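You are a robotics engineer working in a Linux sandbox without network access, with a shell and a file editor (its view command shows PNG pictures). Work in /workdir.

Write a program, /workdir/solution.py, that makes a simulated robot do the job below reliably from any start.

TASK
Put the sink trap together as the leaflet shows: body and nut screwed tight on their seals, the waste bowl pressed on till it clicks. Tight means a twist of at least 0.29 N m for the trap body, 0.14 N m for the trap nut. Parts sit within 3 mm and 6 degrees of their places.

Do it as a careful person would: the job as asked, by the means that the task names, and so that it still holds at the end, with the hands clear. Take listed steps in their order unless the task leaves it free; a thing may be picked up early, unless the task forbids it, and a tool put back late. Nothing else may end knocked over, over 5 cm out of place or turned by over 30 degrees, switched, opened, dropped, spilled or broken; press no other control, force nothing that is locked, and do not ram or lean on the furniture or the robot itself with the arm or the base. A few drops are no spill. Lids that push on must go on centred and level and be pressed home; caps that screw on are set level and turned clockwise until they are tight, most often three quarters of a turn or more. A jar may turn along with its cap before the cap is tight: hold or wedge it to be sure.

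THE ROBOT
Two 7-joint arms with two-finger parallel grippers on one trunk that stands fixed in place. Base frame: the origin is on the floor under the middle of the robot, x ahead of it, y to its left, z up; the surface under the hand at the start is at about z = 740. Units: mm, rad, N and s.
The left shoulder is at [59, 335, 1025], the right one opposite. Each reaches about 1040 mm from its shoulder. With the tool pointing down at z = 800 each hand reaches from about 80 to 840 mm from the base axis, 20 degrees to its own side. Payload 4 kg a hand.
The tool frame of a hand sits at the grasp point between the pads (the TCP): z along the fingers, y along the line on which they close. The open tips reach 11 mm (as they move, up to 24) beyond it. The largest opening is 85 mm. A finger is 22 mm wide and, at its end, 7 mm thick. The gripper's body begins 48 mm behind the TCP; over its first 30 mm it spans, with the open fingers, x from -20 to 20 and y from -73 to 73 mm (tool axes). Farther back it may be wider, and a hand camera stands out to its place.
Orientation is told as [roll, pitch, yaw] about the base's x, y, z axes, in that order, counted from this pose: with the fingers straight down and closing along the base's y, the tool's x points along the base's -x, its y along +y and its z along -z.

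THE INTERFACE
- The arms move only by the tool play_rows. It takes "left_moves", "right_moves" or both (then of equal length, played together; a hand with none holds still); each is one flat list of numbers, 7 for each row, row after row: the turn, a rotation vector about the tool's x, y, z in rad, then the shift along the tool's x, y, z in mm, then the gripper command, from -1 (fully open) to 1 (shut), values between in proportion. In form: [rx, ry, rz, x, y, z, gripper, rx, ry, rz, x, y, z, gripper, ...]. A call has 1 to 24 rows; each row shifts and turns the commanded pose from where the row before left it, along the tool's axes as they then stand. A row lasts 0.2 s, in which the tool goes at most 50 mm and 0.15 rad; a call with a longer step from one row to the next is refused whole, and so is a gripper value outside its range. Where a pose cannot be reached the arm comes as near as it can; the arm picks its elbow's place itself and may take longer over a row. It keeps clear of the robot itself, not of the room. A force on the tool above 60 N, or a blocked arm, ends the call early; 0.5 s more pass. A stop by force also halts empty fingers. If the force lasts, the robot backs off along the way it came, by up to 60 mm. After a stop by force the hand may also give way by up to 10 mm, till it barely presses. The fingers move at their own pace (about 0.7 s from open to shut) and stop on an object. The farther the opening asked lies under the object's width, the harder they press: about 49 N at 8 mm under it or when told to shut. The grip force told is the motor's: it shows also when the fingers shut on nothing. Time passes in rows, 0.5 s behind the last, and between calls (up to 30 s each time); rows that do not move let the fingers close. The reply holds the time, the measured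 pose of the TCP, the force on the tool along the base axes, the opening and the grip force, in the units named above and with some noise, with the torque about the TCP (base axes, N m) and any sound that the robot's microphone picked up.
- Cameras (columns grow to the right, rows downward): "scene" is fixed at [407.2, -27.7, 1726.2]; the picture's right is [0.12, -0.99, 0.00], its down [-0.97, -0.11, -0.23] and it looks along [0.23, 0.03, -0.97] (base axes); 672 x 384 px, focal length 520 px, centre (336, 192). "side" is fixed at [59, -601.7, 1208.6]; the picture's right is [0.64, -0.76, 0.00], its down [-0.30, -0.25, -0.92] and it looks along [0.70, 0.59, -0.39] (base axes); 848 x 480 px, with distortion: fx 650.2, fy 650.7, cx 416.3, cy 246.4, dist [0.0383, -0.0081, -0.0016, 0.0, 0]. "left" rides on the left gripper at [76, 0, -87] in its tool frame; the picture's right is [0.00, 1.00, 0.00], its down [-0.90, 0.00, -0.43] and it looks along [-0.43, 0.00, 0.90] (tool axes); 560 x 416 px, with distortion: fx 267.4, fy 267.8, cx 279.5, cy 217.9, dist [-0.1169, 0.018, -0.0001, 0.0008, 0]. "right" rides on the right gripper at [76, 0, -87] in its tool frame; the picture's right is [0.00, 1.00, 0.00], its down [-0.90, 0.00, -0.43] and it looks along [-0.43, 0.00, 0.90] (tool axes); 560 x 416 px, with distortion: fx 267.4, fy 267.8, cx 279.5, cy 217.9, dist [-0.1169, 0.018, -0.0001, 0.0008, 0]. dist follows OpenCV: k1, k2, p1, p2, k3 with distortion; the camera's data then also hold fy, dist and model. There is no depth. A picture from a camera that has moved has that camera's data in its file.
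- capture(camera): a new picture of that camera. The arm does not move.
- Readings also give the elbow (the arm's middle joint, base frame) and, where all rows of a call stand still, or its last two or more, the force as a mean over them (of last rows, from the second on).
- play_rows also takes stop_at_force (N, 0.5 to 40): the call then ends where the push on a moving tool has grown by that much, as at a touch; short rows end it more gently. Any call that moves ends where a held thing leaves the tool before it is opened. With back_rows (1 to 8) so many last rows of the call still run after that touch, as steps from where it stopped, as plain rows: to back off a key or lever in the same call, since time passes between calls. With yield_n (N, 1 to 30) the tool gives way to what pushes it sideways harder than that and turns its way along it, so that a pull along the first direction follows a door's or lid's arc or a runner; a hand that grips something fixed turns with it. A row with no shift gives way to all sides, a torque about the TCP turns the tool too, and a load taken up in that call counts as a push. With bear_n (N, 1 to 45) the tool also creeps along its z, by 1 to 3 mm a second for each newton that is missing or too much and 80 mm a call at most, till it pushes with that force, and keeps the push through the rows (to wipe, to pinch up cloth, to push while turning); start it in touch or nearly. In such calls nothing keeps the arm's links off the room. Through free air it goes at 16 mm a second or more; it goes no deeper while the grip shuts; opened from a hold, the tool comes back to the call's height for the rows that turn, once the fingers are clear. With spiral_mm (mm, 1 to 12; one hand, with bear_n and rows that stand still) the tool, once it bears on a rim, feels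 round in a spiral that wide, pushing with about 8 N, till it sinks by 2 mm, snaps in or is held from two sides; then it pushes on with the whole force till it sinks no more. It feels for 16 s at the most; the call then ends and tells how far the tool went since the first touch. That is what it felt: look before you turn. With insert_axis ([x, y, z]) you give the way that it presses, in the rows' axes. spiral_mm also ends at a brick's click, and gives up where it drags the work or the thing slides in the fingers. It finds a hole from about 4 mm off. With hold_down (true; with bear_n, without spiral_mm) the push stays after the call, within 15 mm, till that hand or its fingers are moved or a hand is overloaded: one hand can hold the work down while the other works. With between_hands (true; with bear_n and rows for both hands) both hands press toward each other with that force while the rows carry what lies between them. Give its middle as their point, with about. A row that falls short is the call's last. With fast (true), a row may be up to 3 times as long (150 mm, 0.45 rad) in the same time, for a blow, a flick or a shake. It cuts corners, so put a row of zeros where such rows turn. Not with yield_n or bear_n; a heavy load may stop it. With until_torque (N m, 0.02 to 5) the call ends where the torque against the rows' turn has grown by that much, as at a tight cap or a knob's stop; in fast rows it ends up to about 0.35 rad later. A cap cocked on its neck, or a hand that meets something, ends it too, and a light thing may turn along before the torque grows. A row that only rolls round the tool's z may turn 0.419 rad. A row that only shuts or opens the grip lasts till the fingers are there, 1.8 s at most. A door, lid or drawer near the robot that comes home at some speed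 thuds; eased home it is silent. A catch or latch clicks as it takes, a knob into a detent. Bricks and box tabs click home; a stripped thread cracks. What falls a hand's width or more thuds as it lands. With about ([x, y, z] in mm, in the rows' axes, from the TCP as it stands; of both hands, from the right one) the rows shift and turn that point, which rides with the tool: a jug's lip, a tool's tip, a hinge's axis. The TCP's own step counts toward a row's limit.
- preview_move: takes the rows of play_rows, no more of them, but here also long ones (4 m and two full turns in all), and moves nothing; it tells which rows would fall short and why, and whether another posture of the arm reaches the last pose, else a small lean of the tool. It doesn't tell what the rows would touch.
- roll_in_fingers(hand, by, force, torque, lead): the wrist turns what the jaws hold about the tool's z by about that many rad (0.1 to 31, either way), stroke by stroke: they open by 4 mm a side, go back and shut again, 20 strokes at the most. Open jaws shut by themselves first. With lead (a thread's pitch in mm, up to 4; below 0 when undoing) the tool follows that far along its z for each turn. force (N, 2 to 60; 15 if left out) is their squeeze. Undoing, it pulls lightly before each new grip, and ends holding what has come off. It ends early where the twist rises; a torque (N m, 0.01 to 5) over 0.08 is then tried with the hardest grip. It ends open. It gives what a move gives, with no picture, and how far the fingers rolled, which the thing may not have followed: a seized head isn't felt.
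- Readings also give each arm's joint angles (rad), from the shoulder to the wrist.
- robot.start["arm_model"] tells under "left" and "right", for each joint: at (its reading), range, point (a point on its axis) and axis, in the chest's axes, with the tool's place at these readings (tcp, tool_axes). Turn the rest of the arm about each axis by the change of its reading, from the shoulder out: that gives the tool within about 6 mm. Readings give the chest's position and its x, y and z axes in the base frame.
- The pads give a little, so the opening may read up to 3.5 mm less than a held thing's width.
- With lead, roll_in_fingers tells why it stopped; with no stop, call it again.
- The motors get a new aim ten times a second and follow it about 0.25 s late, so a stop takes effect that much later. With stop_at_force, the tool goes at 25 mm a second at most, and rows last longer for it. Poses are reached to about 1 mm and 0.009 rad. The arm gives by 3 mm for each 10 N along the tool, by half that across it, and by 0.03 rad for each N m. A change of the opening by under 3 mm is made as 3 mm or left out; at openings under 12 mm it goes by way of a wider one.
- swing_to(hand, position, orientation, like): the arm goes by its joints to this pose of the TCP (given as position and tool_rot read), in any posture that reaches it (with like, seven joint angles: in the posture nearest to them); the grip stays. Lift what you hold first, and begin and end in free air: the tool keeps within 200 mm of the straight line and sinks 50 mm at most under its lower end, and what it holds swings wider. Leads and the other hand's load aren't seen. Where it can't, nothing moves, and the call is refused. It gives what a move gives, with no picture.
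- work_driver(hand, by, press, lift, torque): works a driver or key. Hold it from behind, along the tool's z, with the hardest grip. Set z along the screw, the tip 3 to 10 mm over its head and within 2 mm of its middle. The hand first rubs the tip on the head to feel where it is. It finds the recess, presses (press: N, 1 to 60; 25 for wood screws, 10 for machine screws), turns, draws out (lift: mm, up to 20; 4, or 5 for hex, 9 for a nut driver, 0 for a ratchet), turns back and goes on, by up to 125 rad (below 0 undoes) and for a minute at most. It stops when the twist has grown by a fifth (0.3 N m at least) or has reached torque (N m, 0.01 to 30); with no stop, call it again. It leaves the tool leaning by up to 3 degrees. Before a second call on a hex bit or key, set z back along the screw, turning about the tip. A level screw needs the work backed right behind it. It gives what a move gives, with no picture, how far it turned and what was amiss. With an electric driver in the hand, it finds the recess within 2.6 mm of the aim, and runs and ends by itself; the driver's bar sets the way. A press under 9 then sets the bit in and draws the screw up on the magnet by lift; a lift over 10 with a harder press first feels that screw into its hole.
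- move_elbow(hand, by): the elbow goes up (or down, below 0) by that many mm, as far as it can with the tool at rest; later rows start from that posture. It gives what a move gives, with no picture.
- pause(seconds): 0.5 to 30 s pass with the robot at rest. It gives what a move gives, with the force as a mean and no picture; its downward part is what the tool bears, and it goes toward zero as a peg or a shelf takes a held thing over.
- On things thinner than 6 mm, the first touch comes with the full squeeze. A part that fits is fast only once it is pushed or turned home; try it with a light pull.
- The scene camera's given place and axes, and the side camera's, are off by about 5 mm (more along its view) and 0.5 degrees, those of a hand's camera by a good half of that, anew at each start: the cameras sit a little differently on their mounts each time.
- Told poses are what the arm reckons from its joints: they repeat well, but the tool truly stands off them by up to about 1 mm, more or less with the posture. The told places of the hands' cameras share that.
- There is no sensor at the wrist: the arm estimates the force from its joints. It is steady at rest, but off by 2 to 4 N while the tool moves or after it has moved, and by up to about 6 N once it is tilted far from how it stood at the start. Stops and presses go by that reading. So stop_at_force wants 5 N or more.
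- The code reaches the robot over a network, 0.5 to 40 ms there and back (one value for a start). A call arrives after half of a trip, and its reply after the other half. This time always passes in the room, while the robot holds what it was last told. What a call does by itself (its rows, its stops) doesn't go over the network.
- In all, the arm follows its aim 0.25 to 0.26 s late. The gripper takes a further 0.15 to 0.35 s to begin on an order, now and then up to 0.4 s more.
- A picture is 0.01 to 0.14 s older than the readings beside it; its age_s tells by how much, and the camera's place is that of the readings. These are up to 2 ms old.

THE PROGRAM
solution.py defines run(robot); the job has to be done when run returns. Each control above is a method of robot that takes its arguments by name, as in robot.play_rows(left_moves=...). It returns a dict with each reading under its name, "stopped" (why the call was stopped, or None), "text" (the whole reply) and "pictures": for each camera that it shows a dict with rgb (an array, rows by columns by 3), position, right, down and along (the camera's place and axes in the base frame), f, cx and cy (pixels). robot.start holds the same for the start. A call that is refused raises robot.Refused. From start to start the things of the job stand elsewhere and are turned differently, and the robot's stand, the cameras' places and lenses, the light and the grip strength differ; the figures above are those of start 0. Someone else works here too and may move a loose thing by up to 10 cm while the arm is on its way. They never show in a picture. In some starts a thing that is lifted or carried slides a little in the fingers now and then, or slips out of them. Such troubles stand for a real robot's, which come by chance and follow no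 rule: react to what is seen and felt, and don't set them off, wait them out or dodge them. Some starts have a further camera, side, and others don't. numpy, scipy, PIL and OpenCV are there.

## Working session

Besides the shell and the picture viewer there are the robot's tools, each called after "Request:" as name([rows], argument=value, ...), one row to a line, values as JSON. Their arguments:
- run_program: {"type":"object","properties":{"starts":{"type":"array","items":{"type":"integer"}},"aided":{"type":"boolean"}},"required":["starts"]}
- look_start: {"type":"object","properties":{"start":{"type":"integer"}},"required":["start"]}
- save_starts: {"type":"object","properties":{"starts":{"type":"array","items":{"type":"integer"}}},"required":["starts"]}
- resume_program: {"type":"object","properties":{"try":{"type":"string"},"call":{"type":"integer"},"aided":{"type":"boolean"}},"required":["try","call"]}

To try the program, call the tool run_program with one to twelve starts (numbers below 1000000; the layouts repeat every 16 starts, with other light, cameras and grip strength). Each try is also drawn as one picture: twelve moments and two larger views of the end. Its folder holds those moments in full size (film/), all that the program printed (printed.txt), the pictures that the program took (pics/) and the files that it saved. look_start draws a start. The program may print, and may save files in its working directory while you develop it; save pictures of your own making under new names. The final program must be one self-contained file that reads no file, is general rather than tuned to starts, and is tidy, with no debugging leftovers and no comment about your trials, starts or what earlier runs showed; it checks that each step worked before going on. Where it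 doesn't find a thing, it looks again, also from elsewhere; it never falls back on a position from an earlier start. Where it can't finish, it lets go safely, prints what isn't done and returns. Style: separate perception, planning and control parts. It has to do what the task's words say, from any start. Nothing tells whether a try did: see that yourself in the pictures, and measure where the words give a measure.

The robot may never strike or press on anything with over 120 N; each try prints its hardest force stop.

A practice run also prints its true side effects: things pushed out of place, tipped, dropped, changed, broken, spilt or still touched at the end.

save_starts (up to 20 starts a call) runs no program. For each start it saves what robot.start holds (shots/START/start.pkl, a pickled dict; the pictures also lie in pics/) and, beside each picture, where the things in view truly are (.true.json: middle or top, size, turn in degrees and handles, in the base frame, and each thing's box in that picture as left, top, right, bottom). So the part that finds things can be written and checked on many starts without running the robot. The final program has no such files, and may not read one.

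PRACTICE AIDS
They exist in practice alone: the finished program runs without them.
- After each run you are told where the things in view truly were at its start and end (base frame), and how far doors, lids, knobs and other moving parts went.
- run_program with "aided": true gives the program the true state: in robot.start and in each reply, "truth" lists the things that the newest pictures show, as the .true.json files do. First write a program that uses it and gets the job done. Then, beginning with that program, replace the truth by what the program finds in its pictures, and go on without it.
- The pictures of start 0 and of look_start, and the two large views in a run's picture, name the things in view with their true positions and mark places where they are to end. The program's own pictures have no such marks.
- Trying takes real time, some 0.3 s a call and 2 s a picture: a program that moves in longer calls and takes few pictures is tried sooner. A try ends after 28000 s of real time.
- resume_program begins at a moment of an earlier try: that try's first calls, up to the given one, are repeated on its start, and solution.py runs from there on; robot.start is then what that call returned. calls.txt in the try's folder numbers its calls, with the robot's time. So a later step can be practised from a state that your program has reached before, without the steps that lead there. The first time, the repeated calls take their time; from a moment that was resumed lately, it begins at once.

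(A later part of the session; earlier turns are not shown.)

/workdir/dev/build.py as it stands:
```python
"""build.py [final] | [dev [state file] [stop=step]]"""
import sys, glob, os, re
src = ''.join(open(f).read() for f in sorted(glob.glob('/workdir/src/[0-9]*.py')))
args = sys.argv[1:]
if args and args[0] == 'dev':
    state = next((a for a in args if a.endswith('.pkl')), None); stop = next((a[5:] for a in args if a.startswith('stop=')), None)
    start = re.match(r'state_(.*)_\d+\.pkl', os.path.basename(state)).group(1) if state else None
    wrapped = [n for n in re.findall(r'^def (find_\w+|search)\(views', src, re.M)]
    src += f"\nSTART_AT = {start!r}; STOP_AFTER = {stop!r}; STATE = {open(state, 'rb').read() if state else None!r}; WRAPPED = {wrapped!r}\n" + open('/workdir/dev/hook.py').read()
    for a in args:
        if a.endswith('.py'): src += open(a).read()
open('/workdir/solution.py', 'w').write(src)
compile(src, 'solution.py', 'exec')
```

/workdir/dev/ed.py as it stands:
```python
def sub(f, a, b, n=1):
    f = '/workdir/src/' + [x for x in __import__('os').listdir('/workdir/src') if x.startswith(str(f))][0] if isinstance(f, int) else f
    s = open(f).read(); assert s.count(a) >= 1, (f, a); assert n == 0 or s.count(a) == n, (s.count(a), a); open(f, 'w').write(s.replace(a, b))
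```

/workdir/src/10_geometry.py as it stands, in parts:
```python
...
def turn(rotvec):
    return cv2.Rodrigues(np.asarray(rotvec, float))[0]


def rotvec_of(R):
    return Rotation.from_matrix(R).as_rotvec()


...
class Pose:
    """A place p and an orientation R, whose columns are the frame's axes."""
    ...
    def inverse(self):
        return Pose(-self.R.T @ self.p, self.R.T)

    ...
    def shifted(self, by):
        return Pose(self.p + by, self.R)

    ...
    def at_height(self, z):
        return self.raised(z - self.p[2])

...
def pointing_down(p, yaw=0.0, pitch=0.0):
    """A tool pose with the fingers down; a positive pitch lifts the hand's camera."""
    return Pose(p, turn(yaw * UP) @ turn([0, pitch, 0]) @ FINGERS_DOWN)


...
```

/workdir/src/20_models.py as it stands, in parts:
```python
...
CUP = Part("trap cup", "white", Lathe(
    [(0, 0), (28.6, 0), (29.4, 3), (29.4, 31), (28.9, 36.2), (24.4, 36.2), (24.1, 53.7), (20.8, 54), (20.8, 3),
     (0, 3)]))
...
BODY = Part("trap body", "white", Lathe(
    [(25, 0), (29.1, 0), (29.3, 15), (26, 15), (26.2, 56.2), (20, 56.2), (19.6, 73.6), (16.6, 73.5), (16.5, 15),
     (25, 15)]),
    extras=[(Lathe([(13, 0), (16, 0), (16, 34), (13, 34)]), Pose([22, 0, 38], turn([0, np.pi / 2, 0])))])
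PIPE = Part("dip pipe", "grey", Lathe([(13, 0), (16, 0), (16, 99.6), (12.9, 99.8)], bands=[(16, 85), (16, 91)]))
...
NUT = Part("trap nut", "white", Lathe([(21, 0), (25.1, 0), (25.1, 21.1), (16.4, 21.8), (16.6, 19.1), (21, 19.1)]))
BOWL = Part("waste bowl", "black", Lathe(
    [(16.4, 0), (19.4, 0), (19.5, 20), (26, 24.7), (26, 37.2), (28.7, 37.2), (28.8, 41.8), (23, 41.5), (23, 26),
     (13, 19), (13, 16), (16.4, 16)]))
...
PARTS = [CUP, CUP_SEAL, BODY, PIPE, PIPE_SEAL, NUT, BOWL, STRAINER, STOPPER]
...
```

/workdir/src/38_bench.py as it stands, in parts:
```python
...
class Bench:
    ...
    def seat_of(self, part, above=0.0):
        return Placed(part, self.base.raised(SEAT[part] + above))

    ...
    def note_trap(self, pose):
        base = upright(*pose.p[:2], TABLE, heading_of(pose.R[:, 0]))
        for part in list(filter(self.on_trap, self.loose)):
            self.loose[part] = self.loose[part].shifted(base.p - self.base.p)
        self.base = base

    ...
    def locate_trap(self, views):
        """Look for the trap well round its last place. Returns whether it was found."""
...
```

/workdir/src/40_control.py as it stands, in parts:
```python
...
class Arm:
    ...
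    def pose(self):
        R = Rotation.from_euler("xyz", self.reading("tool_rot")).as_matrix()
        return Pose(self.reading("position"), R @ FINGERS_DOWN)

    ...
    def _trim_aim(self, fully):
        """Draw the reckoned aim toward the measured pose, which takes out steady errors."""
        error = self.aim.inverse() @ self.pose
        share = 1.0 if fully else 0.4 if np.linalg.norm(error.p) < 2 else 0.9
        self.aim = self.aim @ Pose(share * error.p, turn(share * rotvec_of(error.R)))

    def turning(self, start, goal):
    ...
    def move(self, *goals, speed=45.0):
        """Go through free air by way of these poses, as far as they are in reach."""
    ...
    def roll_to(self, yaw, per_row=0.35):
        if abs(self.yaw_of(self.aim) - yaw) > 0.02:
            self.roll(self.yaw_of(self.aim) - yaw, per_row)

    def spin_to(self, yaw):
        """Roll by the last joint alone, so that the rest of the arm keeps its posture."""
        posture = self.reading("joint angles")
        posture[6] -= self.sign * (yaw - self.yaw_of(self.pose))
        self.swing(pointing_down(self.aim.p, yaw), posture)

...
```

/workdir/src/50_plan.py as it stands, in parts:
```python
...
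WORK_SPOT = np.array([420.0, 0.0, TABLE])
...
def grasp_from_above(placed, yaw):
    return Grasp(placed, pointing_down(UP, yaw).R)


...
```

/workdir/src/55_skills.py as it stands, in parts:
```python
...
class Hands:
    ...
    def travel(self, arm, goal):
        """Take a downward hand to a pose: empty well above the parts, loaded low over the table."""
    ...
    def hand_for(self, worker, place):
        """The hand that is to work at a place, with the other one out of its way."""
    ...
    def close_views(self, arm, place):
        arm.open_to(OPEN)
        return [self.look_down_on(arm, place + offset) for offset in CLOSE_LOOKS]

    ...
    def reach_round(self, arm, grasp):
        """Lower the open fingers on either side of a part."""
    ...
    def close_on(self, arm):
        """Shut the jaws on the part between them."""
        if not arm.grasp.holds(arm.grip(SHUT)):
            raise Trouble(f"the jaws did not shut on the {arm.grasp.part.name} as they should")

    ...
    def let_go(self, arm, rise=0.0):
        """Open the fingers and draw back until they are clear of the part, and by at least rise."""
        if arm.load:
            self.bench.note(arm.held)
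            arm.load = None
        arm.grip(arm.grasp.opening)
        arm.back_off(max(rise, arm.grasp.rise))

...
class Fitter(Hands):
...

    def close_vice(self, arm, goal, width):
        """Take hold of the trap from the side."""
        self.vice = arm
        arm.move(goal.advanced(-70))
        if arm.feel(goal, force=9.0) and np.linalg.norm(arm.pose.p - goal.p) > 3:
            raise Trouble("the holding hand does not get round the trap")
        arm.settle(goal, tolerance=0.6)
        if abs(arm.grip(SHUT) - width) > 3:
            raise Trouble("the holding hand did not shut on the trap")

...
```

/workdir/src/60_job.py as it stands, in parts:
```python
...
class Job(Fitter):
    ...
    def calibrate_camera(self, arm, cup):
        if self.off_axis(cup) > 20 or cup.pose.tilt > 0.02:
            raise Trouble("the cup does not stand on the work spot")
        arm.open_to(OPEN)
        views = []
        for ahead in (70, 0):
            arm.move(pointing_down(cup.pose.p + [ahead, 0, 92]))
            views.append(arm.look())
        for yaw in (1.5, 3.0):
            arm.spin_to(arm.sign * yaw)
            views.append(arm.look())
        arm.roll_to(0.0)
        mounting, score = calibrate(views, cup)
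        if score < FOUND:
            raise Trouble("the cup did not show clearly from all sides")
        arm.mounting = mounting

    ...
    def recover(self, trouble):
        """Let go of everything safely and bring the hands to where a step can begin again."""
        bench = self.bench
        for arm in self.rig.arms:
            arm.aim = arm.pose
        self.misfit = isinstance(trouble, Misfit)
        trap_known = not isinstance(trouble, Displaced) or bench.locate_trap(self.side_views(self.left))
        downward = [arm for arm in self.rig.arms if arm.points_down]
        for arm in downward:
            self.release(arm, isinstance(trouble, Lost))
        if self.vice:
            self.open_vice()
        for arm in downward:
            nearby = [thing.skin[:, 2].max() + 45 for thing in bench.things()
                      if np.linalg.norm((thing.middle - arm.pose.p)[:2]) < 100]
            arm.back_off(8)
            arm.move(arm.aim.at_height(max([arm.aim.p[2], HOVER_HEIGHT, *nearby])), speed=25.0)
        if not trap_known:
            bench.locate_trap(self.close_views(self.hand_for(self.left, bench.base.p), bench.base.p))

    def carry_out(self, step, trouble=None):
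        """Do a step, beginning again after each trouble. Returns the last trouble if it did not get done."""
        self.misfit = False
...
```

```bash
cd /workdir; python3 - <<'EOF'
exec(open('/workdir/dev/ed.py').read())
sub(40, '''        error = self.aim.inverse() @ self.pose
        share = 1.0 if fully else 0.4 if np.linalg.norm(error.p) < 2 else 0.9
        self.aim = self.aim @ Pose(share * error.p, turn(share * rotvec_of(error.R)))
''', '''        error = self.pose.inverse() @ self.aim
        kept = 0.0 if fully else 0.6 if np.linalg.norm(error.p) < 2 else 0.1
        self.aim = self.pose @ Pose(kept * error.p, turn(kept * rotvec_of(error.R)))
''')
EOF
cut -c1-200 runs/041_start6/log.txt | sed -n 11,40p; cut -c1-200 runs/041_start11/log.txt | sed -n 11,60p; cut -c1-150 runs/041_start6/moves.txt | tail -32
```

```text
[ 10   40.0] ===== set_out_cup
[ 13   45.0]   find_near 013r 0.1s: cup 0.74 [ 570.9 -136.8  735. ] tilt0.0 err[ 4.9  3.2 -5. ] tt0
[ 15   45.8]   find_near 015r 0.1s: cup 0.73 [ 570.9 -136.6  735.5] tilt0.0 err[ 4.9  3.4 -4.5] tt0
[ 19   50.5]   find_near 019r 0.1s: cup 0.66 [ 570.8 -137.2  735.4] tilt0.0 err[ 4.8  2.8 -4.6] tt0
[ 30   67.7]   find_near 030r 0.1s: cup 0.72 [419.9   1.6 735.2] tilt0.0 err[ 4.9  2.6 -4.8] tt0
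[ 39   83.9]   calibrate [-0.85, -2.05, -8.44] [-0.11, -0.18, -0.09] 0.67
[ 42   94.6]   find_near 042l 0.1s: cup 0.72 [417.7  -4.3 736.7] tilt0.0 err[ 2.7 -3.3 -3.3] tt0
[ 51  111.2]   calibrate [-0.65, 1.28, -0.34] [0.01, 0.02, 0.01] 0.02
[ 51  111.2] TROUBLE the cup did not show clearly from all sides
[ 51  111.2] >>> set out cup: the cup did not show clearly from all sides
[ 56  117.3] ===== set_out_cup
[ 59  126.5]   find_near 059r 0.1s: cup 0.00 [419.3  17.3 740.3] tilt0.0 err[-22.7 -67.7   0.3] tt0
[ 65  131.0]   d_leaning 061r,065r 0.5s: cup 0.37 [462.1 100.2 767.2] tilt93.1 err[-2.3  0.2 -1.2] tt0
[ 65  131.0]   d_leaning 061r,065r 0.4s: cup 0.34 [430.   62.5 767.2] tilt90.6 err[ 2.3  0.4 -0. ] tt0
[ 65  131.0]   d_leaning 061r,065r 0.4s: cup 0.32 [462.9  85.6 771.8] tilt100.8 err[-5.6  2.2 -0.3] tt0
[ 65  131.0]   d_leaning 061r,065r 0.4s: cup 0.27 [444.7  63.8 786.3] tilt107.1 err[-10.5   0.9  11.4] tt0
[ 65  131.0]   search 061r,063r,065r 3.8s: cup 0.74 [442.   86.9 740.6] tilt0.0 err[-0.   1.9  0.6] tt0 || cup 0.37 [462.1 100.2 767.2] tilt93.1 err[-2.3  0.2 -1.2] tt0
[ 65  131.0]   d_leaning 061r,063r,065r 0.7s: cup 0.75 [442.1  86.9 741. ] tilt0.1 err[0.  1.9 1. ] tt0
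[ 65  131.0]   d_leaning 061r,063r,065r 0.7s: cup 0.40 [425.5  70.8 768.9] tilt100.3 err[ 2.7  4.2 -2.9] tt0
[ 71  141.3]   d_leaning 071r,069r 0.5s: cup 0.37 [420.6  73.8 768.6] tilt97.0 err[ 1.5  2.8 -1.7] tt0
[ 71  141.3]   d_leaning 071r,067r 0.5s: cup 0.38 [421.5  93.5 775.5] tilt107.8 err[4.1 0.9 0.3] tt0
[ 71  141.3]   d_leaning 071r,069r 0.4s: cup 0.29 [433.5 107.2 786. ] tilt102.2 err[-6.  -4.1 13.3] tt0
[ 71  141.3]   d_leaning 071r,067r 0.4s: cup 0.30 [453.4  66.6 769.2] tilt94.0 err[-4.2  3.5  0.3] tt0
[ 71  141.3]   d_leaning 071r,069r 0.4s: cup 0.03 [392.6  97.6 780.1] tilt91.9 err[-42.4 -13.4  12.2] tt0
[ 71  141.3]   search 067r,069r,071r 4.2s: cup 0.74 [441.9  86.8 741.1] tilt0.0 err[-0.1  1.8  1.1] tt0 || cup 0.38 [421.5  93.5 775.5] tilt107.8 err[4.1 0.9 0.3] tt0
[ 71  141.3]   d_leaning 067r,069r,071r 0.7s: cup 0.78 [441.9  87.1 740.7] tilt0.4 err[-0.1  1.9  0.7] tt0
[ 71  141.3]   d_leaning 067r,069r,071r 0.7s: cup 0.30 [427.3  92.5 779. ] tilt125.2 err[ 6.5  1.1 -3.6] tt0
[ 73  147.7]   find_near 073r 0.1s: cup 0.76 [442.3  86.8 739.5] tilt0.0 err[ 0.3  1.8 -0.5] tt0
[ 77  152.3]   find_near 077r 0.0s: cup 0.69 [441.3  86.5 739.9] tilt0.0 err[-0.7  1.5 -0.1] tt0
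[ 86  165.7] >>>   File "solution.py", line 1140, in back_off
[ 10   23.1] ===== set_out_cup
[ 13   28.5]   find_near 013l 0.1s: cup 0.76 [649.   49.9 738.5] tilt0.0 err[-3.   0.9 -1.5] tt0
[ 15   29.3]   find_near 015l 0.1s: cup 0.77 [649.   49.8 739.1] tilt0.0 err[-3.   0.8 -0.9] tt0
[ 19   34.2]   find_near 019l 0.1s: cup 0.71 [648.9  49.8 739.2] tilt0.0 err[-3.1  0.8 -0.8] tt0
[ 30   51.5]   find_near 030l 0.1s: cup 0.74 [420.7   0.9 738.4] tilt0.0 err[-3.3  1.9 -1.6] tt0
[ 39   67.6]   calibrate [-0.55, 2.55, -0.4] [-0.09, -0.16, -0.11] 0.68
[ 42   78.3]   find_near 042r 0.1s: cup 0.79 [423.3  -2.  737.4] tilt0.0 err[-0.7 -1.  -2.6] tt0
[ 51   94.6]   calibrate [-0.04, 2.19, -2.64] [0.0, 0.01, -0.01] 0.69
[ 52   96.6] ===== fit_cup_seal
[ 57  112.1]   find_near 057l 0.0s: seal 0.89 [646.1 169.7 753.3] tilt0.0 err[-0.9 -0.3  1.6] tt0
[ 62  119.3]   find_near 062l 0.0s: seal 0.71 [646.  169.8 752.8] tilt0.0 err[-1.  -0.2  1.1] tt0
[ 70  129.1]   _and_load 069l,070r 0.2s: trap 0.70 [423.   -0.2 740. ] tilt0.0 err[-1.   0.8 -0. ] tt0 || seal 0.78 [423.4  -2.7 807.4] tilt0.5 err[-0.6  0.3 -0.2] tt0
[ 76  132.5]   _and_load 075l,076r 0.2s: trap 0.73 [423.3   0.1 739.9] tilt0.0 err[-0.7  1.1 -0.1] tt0 || seal 0.74 [423.1   0.3 798.7] tilt0.2 err[-0.9  0.3  0. ] tt0
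[ 81  136.5]   and_rider 080l,081r 0.2s: trap 0.79 [423.2   0.  740. ] tilt0.0 err[-0.8  1.   0. ] tt0 || seal 0.61 [423.2   1.2 775.5] tilt2.6 err[-0.9  1.2 -1.2] tt0
[ 93  149.9]   and_rider 092l,093r 0.2s: trap 0.78 [422.6   0.2 739.9] tilt0.0 err[-1.4  1.2 -0.1] tt0 || seal 0.64 [422.4   1.3 775.7] tilt2.5 err[-0.6  1.2 -1. ] tt0
[ 94  151.1] ===== fit_body
[ 96  155.5]   find_near 096l 0.4s: body 0.71 [746.6 254.7 743.9] tilt0.0 sp-94 err[-0.4 -0.8 -0.1] tt0
[101  160.5]   find_near 101l 0.4s: body 0.11 [738.9 263.3 743.5] tilt0.0 sp-66 err[37.5 46.  -0.5] tt0
[101  160.5] TROUBLE the trap body is no longer where it was
[101  160.5] >>> fit body: the trap body is no longer where it was
[104  164.1] ===== fit_body
[111  169.6]   d_leaning 111l,109l 1.9s: body 0.33 [750.3 204.9 790.9] tilt109.6 sp-105 err[ 5.9 -4.4 -1.8] tt0
[111  169.6]   d_leaning 109l 1.0s: body 0.44 [852.6 188.  764.5] tilt87.9 sp-2 err[153.2 -54.  -27.4] tt0
[111  169.6]   d_leaning 111l,109l 1.8s: body 0.22 [683.5 209.4 759.8] tilt75.8 sp82 err[-56.6  25.2 -16.4] tt0
[111  169.6]   d_leaning 109l,111l 2.0s: body 0.30 [734.5 232.7 760.2] tilt82.2 sp85 err[ 0.   6.2 -2.5] tt0
[111  169.6]   d_leaning 109l,111l 1.9s: body 0.27 [666.2 215.8 768.3] tilt73.4 sp-89 err[-5.1 -1.5 -1.4] tt0
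[111  169.6]   search 107l,109l,111l 17.4s: body 0.72 [707.4 217.7 744.2] tilt0.0 sp-95 err[-0.8 -0.7  0.2] tt0 || body 0.44 [852.6 188.  764.5] tilt87.9 sp-2 err[153.2 -54.  -27.4] tt0
[111  169.6]   d_leaning 107l,109l,111l 2.9s: body 0.72 [707.7 218.  744.5] tilt0.3 sp-95 err[-0.7 -0.6  0.5] tt0
[111  169.6]   d_leaning 107l,109l,111l 2.1s: body 0.34 [860.2 115.  762.4] tilt93.9 sp-3 err[156.2 -53.6 -33.1] tt0
[117  196.8]   d_leaning 117l,115l 2.0s: body 0.33 [752.3 213.  774. ] tilt94.0 sp-98 err[ 6.9 -0.4 -9.4] tt0
[117  196.8]   d_leaning 117l,115l 2.0s: body 0.41 [745.3 214.  787.5] tilt100.3 sp-96 err[ 0.7 -0.8  0.1] tt0
[117  196.8]   d_leaning 117l,113l 2.0s: body 0.27 [739.8 246.2 785.1] tilt102.0 sp-177 err[ 4.4 14.4  9.3] tt0
[117  196.8]   d_leaning 117l,113l 2.0s: body 0.16 [677.1 212.8 761.9] tilt79.4 sp75 err[-61.7  30.  -12.2] tt0
[117  196.8]   d_leaning 117l,115l 2.0s: body 0.29 [725.4 233.5 775.5] tilt86.0 sp100 err[-8.3  4.3 10.5] tt0
[117  196.8]   search 113l,115l,117l 18.6s: body 0.72 [707.4 218.  744.1] tilt0.0 sp-95 err[-0.8 -0.5  0.1] tt0 || body 0.41 [745.3 214.  787.5] tilt100.3 sp-96 err[ 0.7 -0.8  0.1] tt0
[117  196.8]   d_leaning 113l,115l,117l 3.1s: body 0.74 [707.5 218.2 744.8] tilt0.5 sp-95 err[-1.  -0.5  0.7] tt0
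[117  196.8]   d_leaning 113l,115l,117l 3.0s: body 0.39 [744.9 214.1 788.8] tilt100.9 sp-96 err[ 0.4 -0.8  1. ] tt0
[122  226.6]   find_near 122l 0.4s: body 0.67 [707.4 218.  744.3] tilt0.0 sp-95 err[-0.9 -0.5  0.3] tt0
[130  238.2]   _and_load 129l,130r 0.3s: trap 0.78 [422.7   0.3 739.8] tilt0.0 err[-1.3  1.3 -0.2] tt0 || body 0.50 [421.2   1.1 807.3] tilt0.4 sp-85 err[-1.5  0.4  0.2] tt0
[139  244.0]   _and_load 138l,139r 0.3s: trap 0.80 [422.6   0.1 739.8] tilt0.0 err[-1.4  1.1 -0.2] tt0 || body 0.51 [422.6   0.8 797.7] tilt0.1 sp-84 err[-2.   0.3 -0.3] tt0
[140  245.0] >>>   File "solution.py", line 48, in rotvec_of
    return Rotation.from_matrix(R).as_rotvec()
           ~~~~~~~~~~~~~~~~~~~~^^^
  File "scipy/spatial/transform/_rotation.pyx", line 1143, in scipy.spatial.transform._rotation.Rotation.from_matrix
ValueError: Non-positive determinant (left-handed or null coordinate frame) in rotation matrix 0: [[0. 0. 0.]
 [0. 0. 0.]
 [0. 0. 0.]].

real 274 cpu 66 pics 38
  T trap cup [424.0, -1.0, 767.0] [740.0, 794.0] tilt 0
[ 40   90.3] play r n24  [429.7, -400.0, 1000.4] [0.002, -0.004, 0.0] F[-2.3, -0.2, -1.0] T0.08 g84.4   j[-1.019, 1.019, -1.894, 1.749, 0.963, 1.742, 
[ 41   94.6] play l n19  [420.0, 1.2, 889.0] [0.0, 0.0, 0.0] F[-0.9, 0.5, 0.9] T-0.16 g85.3   j[0.262, 0.726, -0.806, 1.581, 0.574, 1.084, 1.923]
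[ 43   96.2] play l n5  [488.3, -4.3, 832.2] [0.0, 0.0, 0.0] F[1.0, 0.5, 1.7] T-0.04 g85.3   j[0.271, 0.899, -0.74, 1.426, 0.646, 1.066, 2.005]
[ 45   97.6] play l n4  [417.8, -4.4, 832.7] [0.0, -0.003, 0.0] F[1.4, 0.9, 0.5] T0.14 g85.3   j[0.309, 0.803, -0.745, 1.639, 0.644, 0.956, 1.857]
[ 47  102.6] swin l n0  [417.7, -4.3, 832.4] [0.003, 0.0, 1.494] F[0.3, 0.8, 0.1] T-0.06 g85.3   j[0.321, 0.796, -0.716, 1.634, 0.611, 0.949, 0.391]
[ 49  107.7] swin l n0  [417.7, -4.2, 832.5] [0.004, -0.004, 2.995] F[-2.1, 0.6, 0.1] T-0.03 g85.3   j[0.311, 0.801, -0.733, 1.635, 0.625, 0.953, -1.1
[ 51  111.2] play l n9  [418.0, -4.4, 832.2] [0.0, -0.003, 0.004] F[2.0, 0.9, -1.3] T-0.03 g85.3   j[0.087, 1.22, -1.457, 1.63, 1.227, 1.443, 1.461]
[ 52  113.2] play l n2  [417.8, -4.2, 840.6] [0.0, 0.0, 0.005] F[0.3, 0.4, -0.1] T-0.03 g85.3   j[0.086, 1.206, -1.466, 1.621, 1.21, 1.454, 1.47]
[ 53  114.7] play l n5  [417.3, -3.9, 890.0] [-0.002, 0.0, 0.005] F[-1.0, 1.5, -1.0] T-0.22 g85.3   j[0.082, 1.14, -1.524, 1.567, 1.138, 1.529, 1.506]
[ 54  115.6] play r n2  [430.3, -399.7, 1008.9] [0.002, -0.002, 0.0] F[-1.2, -0.1, -1.5] T0.1 g84.4   j[-1.019, 1.007, -1.901, 1.728, 0.951, 1.756, 2.
[ 55  116.3] play r n1  [430.3, -399.8, 1008.7] [0.002, -0.002, 0.0] F[-1.2, -0.1, -1.5] T0.11 g84.4   j[-1.019, 1.007, -1.901, 1.728, 0.953, 1.756, 2
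[ 56  117.3] paus r n0 {'seconds': 0.5} [430.3, -399.8, 1008.7] [0.002, -0.002, 0.0] F[-1.1, -0.1, -1.5] T0.1 g84.4   j[-1.019, 1.007, -1.901, 1.728, 
[ 57  122.0] play l n20  [429.7, 399.9, 1000.6] [0.0, -0.001, -0.004] F[0.3, -0.1, -0.6] T-0.12 g85.3   j[-1.014, 1.03, -1.902, 1.747, 0.97, 1.754, 2.
[ 58  126.5] play r n19  [416.9, -4.2, 888.7] [-0.001, 0.0, 0.0] F[-1.1, 0.3, -0.1] T0.2 g84.0   j[0.075, 1.028, -1.379, 1.588, 1.025, 1.398, 1.581]
[ 60  127.9] play r n4  [397.1, 65.2, 888.7] [-0.003, 0.0, -0.002] F[-0.8, 0.0, -1.6] T0.05 g84.0   j[0.265, 1.056, -1.335, 1.449, 1.026, 1.433, 1.529
[ 62  129.7] play r n6  [397.4, -75.0, 889.8] [0.0, -0.002, 0.0] F[-0.3, 0.6, -1.4] T0.08 g84.4   j[-0.12, 0.976, -1.443, 1.798, 1.005, 1.339, 1.571]
[ 64  131.0] play r n4  [417.2, -4.3, 889.4] [-0.003, 0.0, 0.0] F[-1.0, -0.7, -1.5] T0.12 g84.0   j[0.075, 1.026, -1.375, 1.585, 1.019, 1.4, 1.587]
[ 66  138.1] play r n6  [421.4, 156.9, 889.3] [-0.003, 0.0, 0.0] F[-0.1, -0.3, -1.8] T0.03 g84.0   j[0.501, 1.148, -1.274, 1.061, 1.061, 1.541, 1.651]
[ 68  139.8] play r n6  [421.4, 16.0, 889.6] [0.0, -0.002, 0.0] F[-0.4, -0.3, 0.2] T0.21 g84.0   j[0.126, 1.038, -1.36, 1.527, 1.025, 1.412, 1.592]
[ 70  141.3] play r n4  [442.2, 86.6, 889.9] [-0.003, 0.0, 0.0] F[-1.8, -0.8, -1.0] T-0.04 g84.4   j[0.312, 1.103, -1.307, 1.257, 1.045, 1.491, 1.658]
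[ 72  147.7] play r n1  [441.9, 87.9, 890.0] [-0.001, -0.002, 0.0] F[-0.4, -0.6, -0.4] T-0.04 g84.4   j[0.314, 1.103, -1.306, 1.257, 1.045, 1.491, 1.6
[ 75  148.8] play r n1  [442.1, 86.5, 889.8] [-0.001, -0.002, 0.0] F[-0.8, -0.2, -1.1] T-0.02 g84.0   j[0.311, 1.103, -1.307, 1.258, 1.045, 1.489, 1.6
[ 76  152.3] play r n15 {'stop_at_force': 10.0} [442.1, 86.5, 814.6] [-0.001, 0.0, 0.0] F[-1.0, 0.5, -1.4] T0.23 g84.0   j[0.307, 1.201, -1.248, 1.339
[ 78  153.1] play r n1  [441.8, 86.6, 815.1] [-0.001, -0.002, 0.0] F[-0.7, 0.3, -1.4] T0.21 g84.4   j[0.307, 1.199, -1.248, 1.34, 1.127, 1.367, 1.602]
[ 79  155.3] play r n8 {'stop_at_force': 7.0} [440.5, 87.0, 779.2] [0.004, 0.002, 0.002] F[-1.4, 0.2, -1.8] T0.25 g84.0   j[0.307, 1.243, -1.21, 1.37,
[ 80  156.0] play r n1  [440.7, 87.0, 779.2] [0.005, 0.002, 0.0] F[-1.9, 0.7, -0.9] T0.25 g84.0   j[0.305, 1.243, -1.21, 1.37, 1.162, 1.299, 1.581]
[ 81  156.8] play r n1  [441.6, 87.0, 780.5] [-0.003, 0.0, 0.0] F[-0.1, 0.4, -1.1] T0.26 g84.4   j[0.312, 1.241, -1.208, 1.36, 1.159, 1.309, 1.585]
[ 82  158.6] play r n1  [441.8, 86.9, 780.7] [-0.002, 0.0, 0.0] F[0.0, 0.3, -1.1] T0.26 g57.1   j[0.312, 1.241, -1.208, 1.361, 1.159, 1.309, 1.585]
[ 83  160.1] play r n5  [441.5, 86.9, 802.6] [-0.002, 0.0, 0.0] F[-0.2, 0.0, -1.8] T0.12 g57.1   j[0.307, 1.218, -1.239, 1.347, 1.143, 1.351, 1.593]
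[ 84  161.6] play r n5  [419.9, -2.7, 802.7] [0.0, 0.003, -0.002] F[-0.5, 2.2, -2.2] T0.08 g57.1   j[0.096, 1.15, -1.271, 1.66, 1.154, 1.26, 1.515]
[ 85  164.4] play r n13 {'stop_at_force': 7.0} [419.0, -6.6, 780.7] [-0.002, 0.003, 0.0] F[-0.3, -0.9, -1.1] T0.24 g57.1 stopped in row 11 (right hand
[ 86  165.7] play r n1  [419.0, -6.6, 780.7] [-0.002, 0.003, 0.0] F[-0.2, -0.8, -1.2] T0.25 g84.0   j[0.098, 1.175, -1.237, 1.684, 1.185, 1.22, 1.497]
```

```bash
cd /workdir; python3 - <<'EOF'
exec(open('/workdir/dev/ed.py').read())
sub(60, '''        arm.roll_to(0.0)
        mounting, score''', '''        arm.spin_to(0.0)
        mounting, score''')
sub(55, '''    def close_vice(self''', '''    def slide_trap_back(self):
        """Take the trap by its topmost firm part and slide it onto the work spot."""
        bench = self.bench
        part = next(part for part in reversed(bench.fitted) if part in (CUP, BODY, PIPE, NUT, BOWL))
        arm = self.hand_for(self.left, bench.base.p)
        self.travel(arm, pointing_down(bench.base.p).at_height(bench.top + 34))
        self.reach_round(arm, grasp_from_above(bench.seat_of(part), 0.0))
        self.close_on(arm)
        arm.move(arm.aim.shifted(WORK_SPOT - bench.base.p), speed=8.0)
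        bench.note_trap(Pose(arm.pose.p, bench.base.R))
        self.let_go(arm, bench.top + 34 - arm.pose.p[2])

    def close_vice(self''')
sub(60, '''        if not trap_known:
            bench.locate_trap(self.close_views(self.hand_for(self.left, bench.base.p), bench.base.p))
''', '''        if not trap_known:
            trap_known = bench.locate_trap(self.close_views(self.hand_for(self.left, bench.base.p), bench.base.p))
        if trap_known and np.linalg.norm(bench.base.p - WORK_SPOT) > 30 and not any(map(bench.on_trap, PARTS)):
            self.slide_trap_back()
''')
EOF
python3 dev/build.py dev
```

```text
(no output)
```

Request:
run_program(starts=[6,11], aided=true)

```text
start 6: the program ran to its end; ended at 812 s after 475 calls; force stops 0; side effects: none; picture: runs/042_start6/film.png
truly, at the start (base frame, mm): trap cup middle [566.0, -140.0, 767.0], turned -15.0 degrees; cup seal middle [618.0, 75.0, 754.0], turned -78.0 degrees; dip pipe middle [719.0, 83.0, 794.0], turned -78.0 degrees; pipe seal middle [597.0, 169.0, 755.0], turned -78.0 degrees; waste strainer middle [687.0, -304.0, 752.0], turned -81.0 degrees; waste stopper middle [607.0, -412.0, 760.0], turned -81.0 degrees; trap body middle [690.0, 173.0, 781.0], turned -78.0 degrees; trap nut middle [592.0, -317.0, 755.0], turned -81.0 degrees; waste bowl middle [701.0, -395.0, 765.0], turned -81.0 degrees; parts tray middle [647.0, -357.0, 746.0], turned -81.0 degrees; parts tray middle [654.0, 132.0, 746.0], turned -78.0 degrees; leaflet middle [911.0, -158.0, 873.0], turned -87.0 degrees
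truly, at the end (base frame, mm): trap cup middle [420.0, 0.0, 767.0], turned -33.0 degrees; cup seal middle [420.0, 1.0, 779.0], turned -100.0 degrees; dip pipe middle [420.0, 0.0, 861.0], turned -87.0 degrees; pipe seal middle [420.0, 0.0, 858.0], turned -86.0 degrees; waste strainer middle [420.0, 1.0, 932.0], turned -81.0 degrees; waste stopper middle [420.0, 1.0, 942.0], turned -81.0 degrees; trap body middle [417.0, -13.0, 818.0], turned -99.0 degrees; trap nut middle [420.0, 0.0, 854.0], turned -94.0 degrees; waste bowl middle [420.0, 0.0, 916.0], turned -79.0 degrees; parts tray middle [647.0, -356.0, 746.0], turned -81.0 degrees; parts tray middle [654.0, 132.0, 746.0], turned -78.0 degrees
The trap body is tight: 0.56 N m.
The trap nut is tight: 0.42 N m.
The trap is put together.

start 11: the program ran to its end; ended at 1112 s after 673 calls; force stops 0; side effects: none; picture: runs/042_start11/film.png
truly, at the start (base frame, mm): trap cup middle [652.0, 49.0, 767.0], turned -21.0 degrees; cup seal middle [647.0, 170.0, 754.0], turned -95.0 degrees; dip pipe middle [745.0, 147.0, 794.0], turned -95.0 degrees; pipe seal middle [655.0, 265.0, 755.0], turned -95.0 degrees; waste strainer middle [738.0, -168.0, 752.0], turned -84.0 degrees; waste stopper middle [651.0, -271.0, 760.0], turned -84.0 degrees; trap body middle [746.0, 242.0, 781.0], turned -95.0 degrees; trap nut middle [642.0, -175.0, 755.0], turned -84.0 degrees; waste bowl middle [747.0, -259.0, 765.0], turned -84.0 degrees; parts tray middle [699.0, 213.0, 746.0], turned -95.0 degrees
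truly, at the end (base frame, mm): trap cup middle [423.0, 3.0, 767.0], turned -9.0 degrees; cup seal middle [424.0, 3.0, 779.0], turned -84.0 degrees; dip pipe middle [423.0, 3.0, 861.0], turned -90.0 degrees; pipe seal middle [424.0, 3.0, 858.0], turned -88.0 degrees; waste strainer middle [423.0, 4.0, 932.0], turned -79.0 degrees; waste stopper middle [424.0, 5.0, 942.0], turned -80.0 degrees; trap body middle [424.0, -11.0, 818.0], turned -86.0 degrees; trap nut middle [423.0, 3.0, 854.0], turned -97.0 degrees; waste bowl middle [423.0, 3.0, 916.0], turned -80.0 degrees; parts tray middle [694.0, -219.0, 746.0], turned -84.0 degrees; parts tray middle [699.0, 213.0, 746.0], turned -95.0 degrees
The trap body is tight: 0.59 N m.
fit nut: the trap nut is not in its place
fit nut: the trap nut is not in its place
fit nut: the trap nut is not in its place
fit nut: the trap nut is not in its place
The trap nut is tight: 0.37 N m.
fit stopper: the waste stopper does not go into its place
The trap is put together.
```

```bash
cd /workdir; awk '/===== fit_nut/{f=1} f' runs/042_start11/log.txt | cut -c1-230
```

```text
[330  494.2] ===== fit_nut
[338  513.4]   find_near 338r 0.0s: nut 0.82 [ 642.9 -176.3  742.1] tilt0.0 err[ 0.9 -1.3 -2. ] tt0
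[343  520.2]   find_near 343r 0.0s: nut 0.76 [ 642.9 -176.3  743.5] tilt0.0 err[ 0.9 -1.3 -0.6] tt0
[351  531.5]   _and_load 350r,351l 0.6s: trap 0.60 [422.1  -1.7 739.9] tilt0.0 sp-89 err[ 1.1 -0.7 -0.1] tt0 || nut 0.66 [420.5  -0.4 924.5] tilt0.3 err[ 1.4 -0.5 -0.6] tt0
[354  533.2]   _and_load 353r,354l 0.6s: trap 0.60 [421.5  -1.6 739.9] tilt0.0 sp-89 err[ 0.5 -0.6 -0.1] tt0 || nut 0.68 [422.2  -1.7 913.6] tilt0.4 err[ 1.1 -0.8 -0.5] tt0
[364  547.5]   and_rider 363r,364l 0.5s: trap 0.57 [421.2  -1.8 740. ] tilt0.0 sp-89 err[ 1.2 -1.8 -0. ] tt0 || nut 0.63 [421.3  -1.9 849. ] tilt0.2 err[ 1.3 -1.9 -2.1] tt0
   ! [375  658.2] roll r n0 {'by': 9.0, 'force': 20, 'lead': 3.0, 'torque': 0.2} [421.0, -0.7, 870.3] [-0.009, 0.009, 3.089] F[0.5, 0.0, 0.5] T-0.2 g73.3 the twist at the wrist rose to the torque asked for fingers rolled: 0.75 | s
[390  678.1]   and_rider 389r,390l 0.5s: trap 0.59 [422.1  -1.1 740. ] tilt0.0 sp-90 err[ 1.1 -1.1  0. ] tt0 || nut 0.59 [422.1  -1.4 841.1] tilt0.4 err[ 1.2 -1.4 -2. ] tt0
[390  678.1] TROUBLE the trap nut is not in its place
[390  678.1] >>> fit nut: the trap nut is not in its place
[393  681.5] ===== fit_nut
[396  682.3]   and_rider 395r,396l 1.4s: trap 0.60 [422.   -1.3 740. ] tilt0.0 sp-90 err[ 1.  -1.3  0. ] tt0 || nut 0.59 [421.8  -1.9 841.2] tilt1.1 err[ 0.9 -1.7 -1.9] tt0
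[398  682.3]   and_rider 397r,398l 0.5s: trap 0.61 [422.1  -1.5 740. ] tilt0.0 sp-90 err[ 1.1 -1.5  0. ] tt0 || nut 0.59 [422.1  -1.8 841.1] tilt0.4 err[ 1.1 -1.8 -2. ] tt0
   ! [407  708.8] roll r n0 {'by': 9.0, 'force': 20, 'lead': 3.0, 'torque': 0.2} [421.6, -1.2, 868.5] [0.0, -0.002, -0.017] F[0.8, -0.7, -0.4] T-0.13 g73.5 the twist at the wrist rose to the torque asked for fingers rolled: 0.017 
[424  728.8]   and_rider 423r,424l 0.5s: trap 0.60 [422.8  -1.3 740. ] tilt0.0 sp-90 err[ 0.8 -1.3  0. ] tt0 || nut 0.61 [422.9  -1.6 841.1] tilt0.4 err[ 1.  -1.5 -2. ] tt0
[424  728.8] TROUBLE the trap nut is not in its place
[424  728.8] >>> fit nut: the trap nut is not in its place
[427  732.2] ===== fit_nut
[430  733.0]   and_rider 429r,430l 1.3s: trap 0.57 [422.7  -1.4 740.1] tilt0.0 sp-90 err[ 0.7 -1.4  0.1] tt0 || nut 0.61 [422.6  -2.1 842.1] tilt0.8 err[ 0.7 -1.9 -1. ] tt0
[432  733.0]   and_rider 431r,432l 0.5s: trap 0.60 [422.8  -1.6 740.1] tilt0.0 sp-90 err[ 0.8 -1.6  0.1] tt0 || nut 0.59 [422.9  -1.9 841.1] tilt0.3 err[ 1.  -1.9 -2. ] tt0
   ! [440  758.8] roll r n0 {'by': 9.0, 'force': 20, 'lead': 3.0, 'torque': 0.2} [422.3, -1.1, 868.8] [-0.002, -0.001, -0.053] F[0.7, -2.2, -1.4] T-0.02 g73.5 the twist at the wrist rose to the torque asked for fingers rolled: 0.0
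[453  773.4]   and_rider 452r,453l 0.5s: trap 0.61 [423.9  -1.3 740. ] tilt0.0 sp-90 err[ 0.9 -1.3  0. ] tt0 || nut 0.59 [424.   -1.5 841. ] tilt0.6 err[ 1.1 -1.5 -2.1] tt0
[453  773.4] TROUBLE the trap nut is not in its place
[453  773.4] >>> fit nut: the trap nut is not in its place
[456  776.8] ===== fit_nut
[459  777.5]   and_rider 458r,459l 1.3s: trap 0.61 [423.9  -1.2 740. ] tilt0.0 sp-90 err[ 0.9 -1.2  0. ] tt0 || nut 0.59 [423.9  -1.9 840.9] tilt1.4 err[ 1.1 -1.7 -2.2] tt0
[461  777.5]   and_rider 460r,461l 0.5s: trap 0.58 [423.8  -1.1 740.1] tilt0.0 sp-90 err[ 0.8 -1.1  0.1] tt0 || nut 0.60 [423.9  -1.5 842.3] tilt0.2 err[ 0.9 -1.4 -0.8] tt0
   ! [471  804.7] roll r n0 {'by': 9.0, 'force': 20, 'lead': 3.0, 'torque': 0.2} [424.1, -0.9, 869.9] [-0.002, -0.002, -0.032] F[0.3, -0.9, -0.8] T-0.23 g73.5 the twist at the wrist rose to the torque asked for fingers rolled: 0.0
[488  824.5]   and_rider 487r,488l 0.5s: trap 0.61 [424.5  -0.8 740. ] tilt0.0 sp-90 err[ 0.5 -0.8  0. ] tt0 || nut 0.58 [424.6  -1.  841. ] tilt0.5 err[ 0.7 -0.9 -2.1] tt0
[488  824.5] TROUBLE the trap nut is not in its place
[488  824.5] >>> fit nut: the trap nut is not in its place
[491  827.9] ===== fit_nut
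[494  828.6]   and_rider 493r,494l 1.3s: trap 0.60 [424.3  -0.4 740. ] tilt0.0 sp-91 err[ 0.3 -0.4  0. ] tt0 || nut 0.62 [424.2  -1.  842.3] tilt0.8 err[ 0.3 -0.8 -0.8] tt0
[496  828.6]   and_rider 495r,496l 0.5s: trap 0.60 [424.5  -0.7 740.1] tilt0.0 sp-90 err[ 0.5 -0.7  0.1] tt0 || nut 0.59 [424.5  -1.  842.4] tilt0.2 err[ 0.6 -1.  -0.7] tt0
   ! [504  854.4] roll r n0 {'by': 9.0, 'force': 20, 'lead': 3.0, 'torque': 0.2} [424.3, -0.8, 870.1] [-0.003, -0.002, -0.365] F[-1.0, -0.5, -0.2] T-0.11 g73.5 the twist at the wrist rose to the torque asked for fingers rolled: 0.
[516  868.1]   and_rider 515r,516l 0.5s: trap 0.60 [425.6  -0.8 740.1] tilt0.0 sp-92 err[ 0.6 -0.8  0.1] tt0 || nut 0.60 [425.4  -1.1 842.3] tilt0.1 err[ 0.4 -1.1 -0.8] tt0
[516  868.1] >>> The trap nut is tight: 0.37 N m.
[517  869.6] ===== fit_bowl
[521  879.4]   find_near 521r 0.1s: bowl 0.64 [ 747.1 -259.9  743.9] tilt0.0 err[ 0.1 -0.9 -0.2] tt0
[526  885.2]   find_near 526r 0.0s: bowl 0.54 [ 746.9 -260.3  744.6] tilt0.0 err[-0.1 -1.3  0.5] tt0
[535  898.2]   _and_load 534r,535l 0.6s: trap 0.58 [424.7  -0.9 739.8] tilt0.0 sp-91 err[-0.3 -0.9 -0.2] tt0 || bowl 0.56 [425.4  -0.4 925.5] tilt0.5 err[ 0.5 -1.6  0.4] tt1
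[538  900.0]   _and_load 537r,538l 0.6s: trap 0.58 [424.9  -0.7 739.9] tilt0.0 sp-91 err[-0.1 -0.7 -0.1] tt0 || bowl 0.58 [425.1  -0.5 914.7] tilt0.2 err[ 1.1 -0.5 -0.4] tt0
[544  907.4]   and_rider 543r,544l 0.6s: trap 0.58 [424.9  -0.5 739.9] tilt0.0 sp-91 err[-0.1 -0.5 -0.1] tt0 || bowl 0.65 [425.1  -0.5 896.6] tilt0.1 err[ 0.2 -0.4  0.5] tt0
   ! [550  919.1] play r n10 {'bear_n': 36} [425.6, 0.6, 959.1] [-0.003, -0.007, 0.002] F[-2.3, -5.9, 36.8] T-0.23 g43.7  heard: snap
   ! [551  920.3] play r n5  [425.9, -0.9, 961.0] [-0.007, -0.002, 0.0] F[0.9, -3.6, 4.7] T-0.18 g35.9 stopped in row 2 (right hand): the held thing left the tool; the commanded pose is now the measured one 
[555  922.5]   and_rider 554r,555l 0.6s: trap 0.59 [425.1  -1.1 740. ] tilt0.0 sp-91 err[ 0.1 -1.1 -0. ] tt0 || bowl 0.66 [425.5  -1.  895.4] tilt0.3 err[ 0.6 -0.9  0.3] tt0
[556  924.1] ===== fit_strainer
[559  929.2]   find_near 559r 0.0s: strainer 0.75 [ 738.2 -168.5  743.3] tilt0.0 err[ 0.2 -0.5 -0.2] tt0
[564  935.9]   find_near 564r 0.0s: strainer 0.73 [ 738.5 -168.6  744. ] tilt0.0 err[ 0.5 -0.6  0.5] tt0
[573  948.5]   _and_load 572r,573l 0.8s: trap 0.55 [425.3  -0.8 740. ] tilt0.0 sp-91 err[ 0.3 -0.8  0. ] tt0 || strainer 0.52 [422.5  -0.9 951.6] tilt0.1 err[ 0.5 -1.8  1.1] tt3
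[576  950.5]   _and_load 575r,576l 0.8s: trap 0.55 [425.6  -0.8 740. ] tilt0.0 sp-91 err[ 0.6 -0.8 -0. ] tt0 || strainer 0.50 [424.8  -0.5 940.7] tilt0.4 err[-0.2 -1.6  2.2] tt4
[585  977.2]   and_rider 584r,585l 0.8s: trap 0.56 [425.3   1.  740.2] tilt0.0 sp-87 err[ 0.3 -1.   0.2] tt0 || strainer 0.63 [425.9   0.9 923.2] tilt0.4 err[ 1.  -1.1 -0.3] tt0
[586  979.0] ===== fit_stopper
[588  983.2]   find_near 588r 0.0s: stopper 0.74 [ 652.2 -271.4  741.2] tilt0.0 err[ 1.2 -0.4 -2.9] tt0
[593  989.3]   find_near 593r 0.0s: stopper 0.68 [ 652.9 -271.8  742.4] tilt0.0 err[ 1.9 -0.8 -1.7] tt0
[603 1002.8]   _and_load 602r,603l 0.9s: trap 0.55 [425.3   1.2 739.9] tilt0.0 sp-88 err[ 0.3 -0.8 -0.1] tt0 || stopper 0.63 [425.3   1.8 954.6] tilt0.1 err[ 0.3 -1.2  0.5] tt0
[608 1006.3]   _and_load 607r,608l 1.0s: trap 0.55 [425.8   1.1 740.1] tilt0.0 sp-88 err[ 0.8 -0.9  0.1] tt0 || stopper 0.49 [428.8   0.7 935.3] tilt0.6 err[ 4.  -1.2 -7.8] tt1
[611 1008.4]   _and_load 610r,611l 0.9s: trap 0.54 [425.7   1.2 740. ] tilt0.0 sp-88 err[ 0.7 -0.8 -0. ] tt0 || stopper 0.43 [417.7   0.9 949.6] tilt17.9 err[ 0.6 -1.1 -3.2] tt1
[614 1010.7]   _and_load 613r,614l 0.9s: trap 0.56 [425.    1.  740.1] tilt0.0 sp-88 err[ 0.  -1.   0.1] tt0 || stopper 0.46 [433.5   1.8 949.4] tilt17.7 err[ 4.7 -1.2  1.6] tt18
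[620 1035.5] TROUBLE the waste stopper does not go into its place
[620 1035.5] >>> fit stopper: the waste stopper does not go into its place
[628 1049.3] ===== fit_stopper
[635 1057.9]   d_leaning 635r,633r 0.2s: stopper 0.50 [ 369.2 -143.5  761.9] tilt135.6 err[ 3.   5.  -5.4] tt0
[635 1057.9]   d_leaning 635r,633r 0.2s: stopper 0.48 [ 364.9 -139.4  758.6] tilt128.4 err[ 5.3 -1.  -7.3] tt0
[635 1057.9]   d_leaning 635r,633r 0.2s: stopper 0.47 [ 367.1 -138.4  761.4] tilt133.6 err[ 5.2 -5.  -5.5] tt0
[635 1057.9]   d_leaning 635r,633r 0.2s: stopper 0.46 [ 369.8 -142.8  762.1] tilt137.8 err[-2.4  6.9 -5.6] tt0
[635 1057.9]   d_leaning 635r,633r 0.2s: stopper 0.41 [ 369.5 -136.5  763.4] tilt140.7 err[-2.5 -7.5 -4.9] tt0
[635 1057.9]   search 631r,633r,635r 3.4s: stopper 0.71 [ 372.  -139.7  740.1] tilt0.0 err[ 0.  -0.7 -0. ] tt0 || stopper 0.50 [ 369.2 -143.5  761.9] tilt135.6 err[ 3.   5.  -5.4] tt0
[635 1057.9]   d_leaning 631r,633r,635r 0.3s: stopper 0.71 [ 371.8 -139.8  740.4] tilt0.3 err[-0.1 -0.8  0.3] tt0
[635 1057.9]   d_leaning 631r,633r,635r 0.3s: stopper 0.50 [ 375.  -137.6  736.7] tilt31.5 err[-3.8 -3.3 -5.8] tt0
[640 1068.8]   find_near 640r 0.1s: stopper 0.66 [ 372.7 -140.   740.2] tilt0.0 err[ 0.7 -1.   0.1] tt0
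[648 1078.8]   _and_load 647r,648l 1.0s: trap 0.54 [424.7   3.3 739.9] tilt0.0 sp-86 err[ 0.7  0.3 -0.1] tt0 || stopper 0.62 [424.6   0.3 951.4] tilt0.9 err[ 0.9 -0.7  0.3] tt1
[651 1080.7]   _and_load 650r,651l 1.1s: trap 0.56 [423.8   2.4 740. ] tilt0.0 sp-84 err[-0.2 -0.6 -0. ] tt0 || stopper 0.63 [425.1   3.7 944.8] tilt0.1 err[ 1.1 -0.3  0.7] tt0
[654 1082.5]   _and_load 653r,654l 1.0s: trap 0.56 [423.8   2.3 739.9] tilt0.0 sp-84 err[-0.2 -0.7 -0.1] tt0 || stopper 0.63 [423.6   2.1 944.4] tilt0.1 err[ 0.6 -0.9  0.3] tt0
[661 1092.2]   and_rider 660r,661l 1.4s: trap 0.55 [423.7   2.7 740.1] tilt0.0 sp-86 err[ 0.7 -0.3  0.1] tt0 || stopper 0.44 [423.6   3.2 931.4] tilt0.4 err[-0.5 -0.8  5.3] tt0
[669 1104.0] ===== stand_clear
[673 1112.3] >>> The trap is put together.
real 1827 cpu 64 pics 149
  T trap cup [423.0, 3.0, 767.0] [740.0, 794.0] tilt 0
  T cup seal [424.0, 3.0, 779.0] [776.0, 781.0] tilt 0
  T trap body [424.0, -11.0, 818.0] [781.0, 855.0] tilt 0
  T dip pipe [423.0, 3.0, 861.0] [811.0, 911.0] tilt 0
  T pipe seal [424.0, 3.0, 858.0] [855.0, 861.0] tilt 0
  T trap nut [423.0, 3.0, 854.0] [843.0, 865.0] tilt 0
  T waste bowl [423.0, 3.0, 916.0] [895.0, 937.0] tilt 0
  T waste strainer [423.0, 4.0, 932.0] [923.0, 940.0] tilt 0
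  T waste stopper [424.0, 5.0, 942.0] [926.0, 958.0] tilt 0
```

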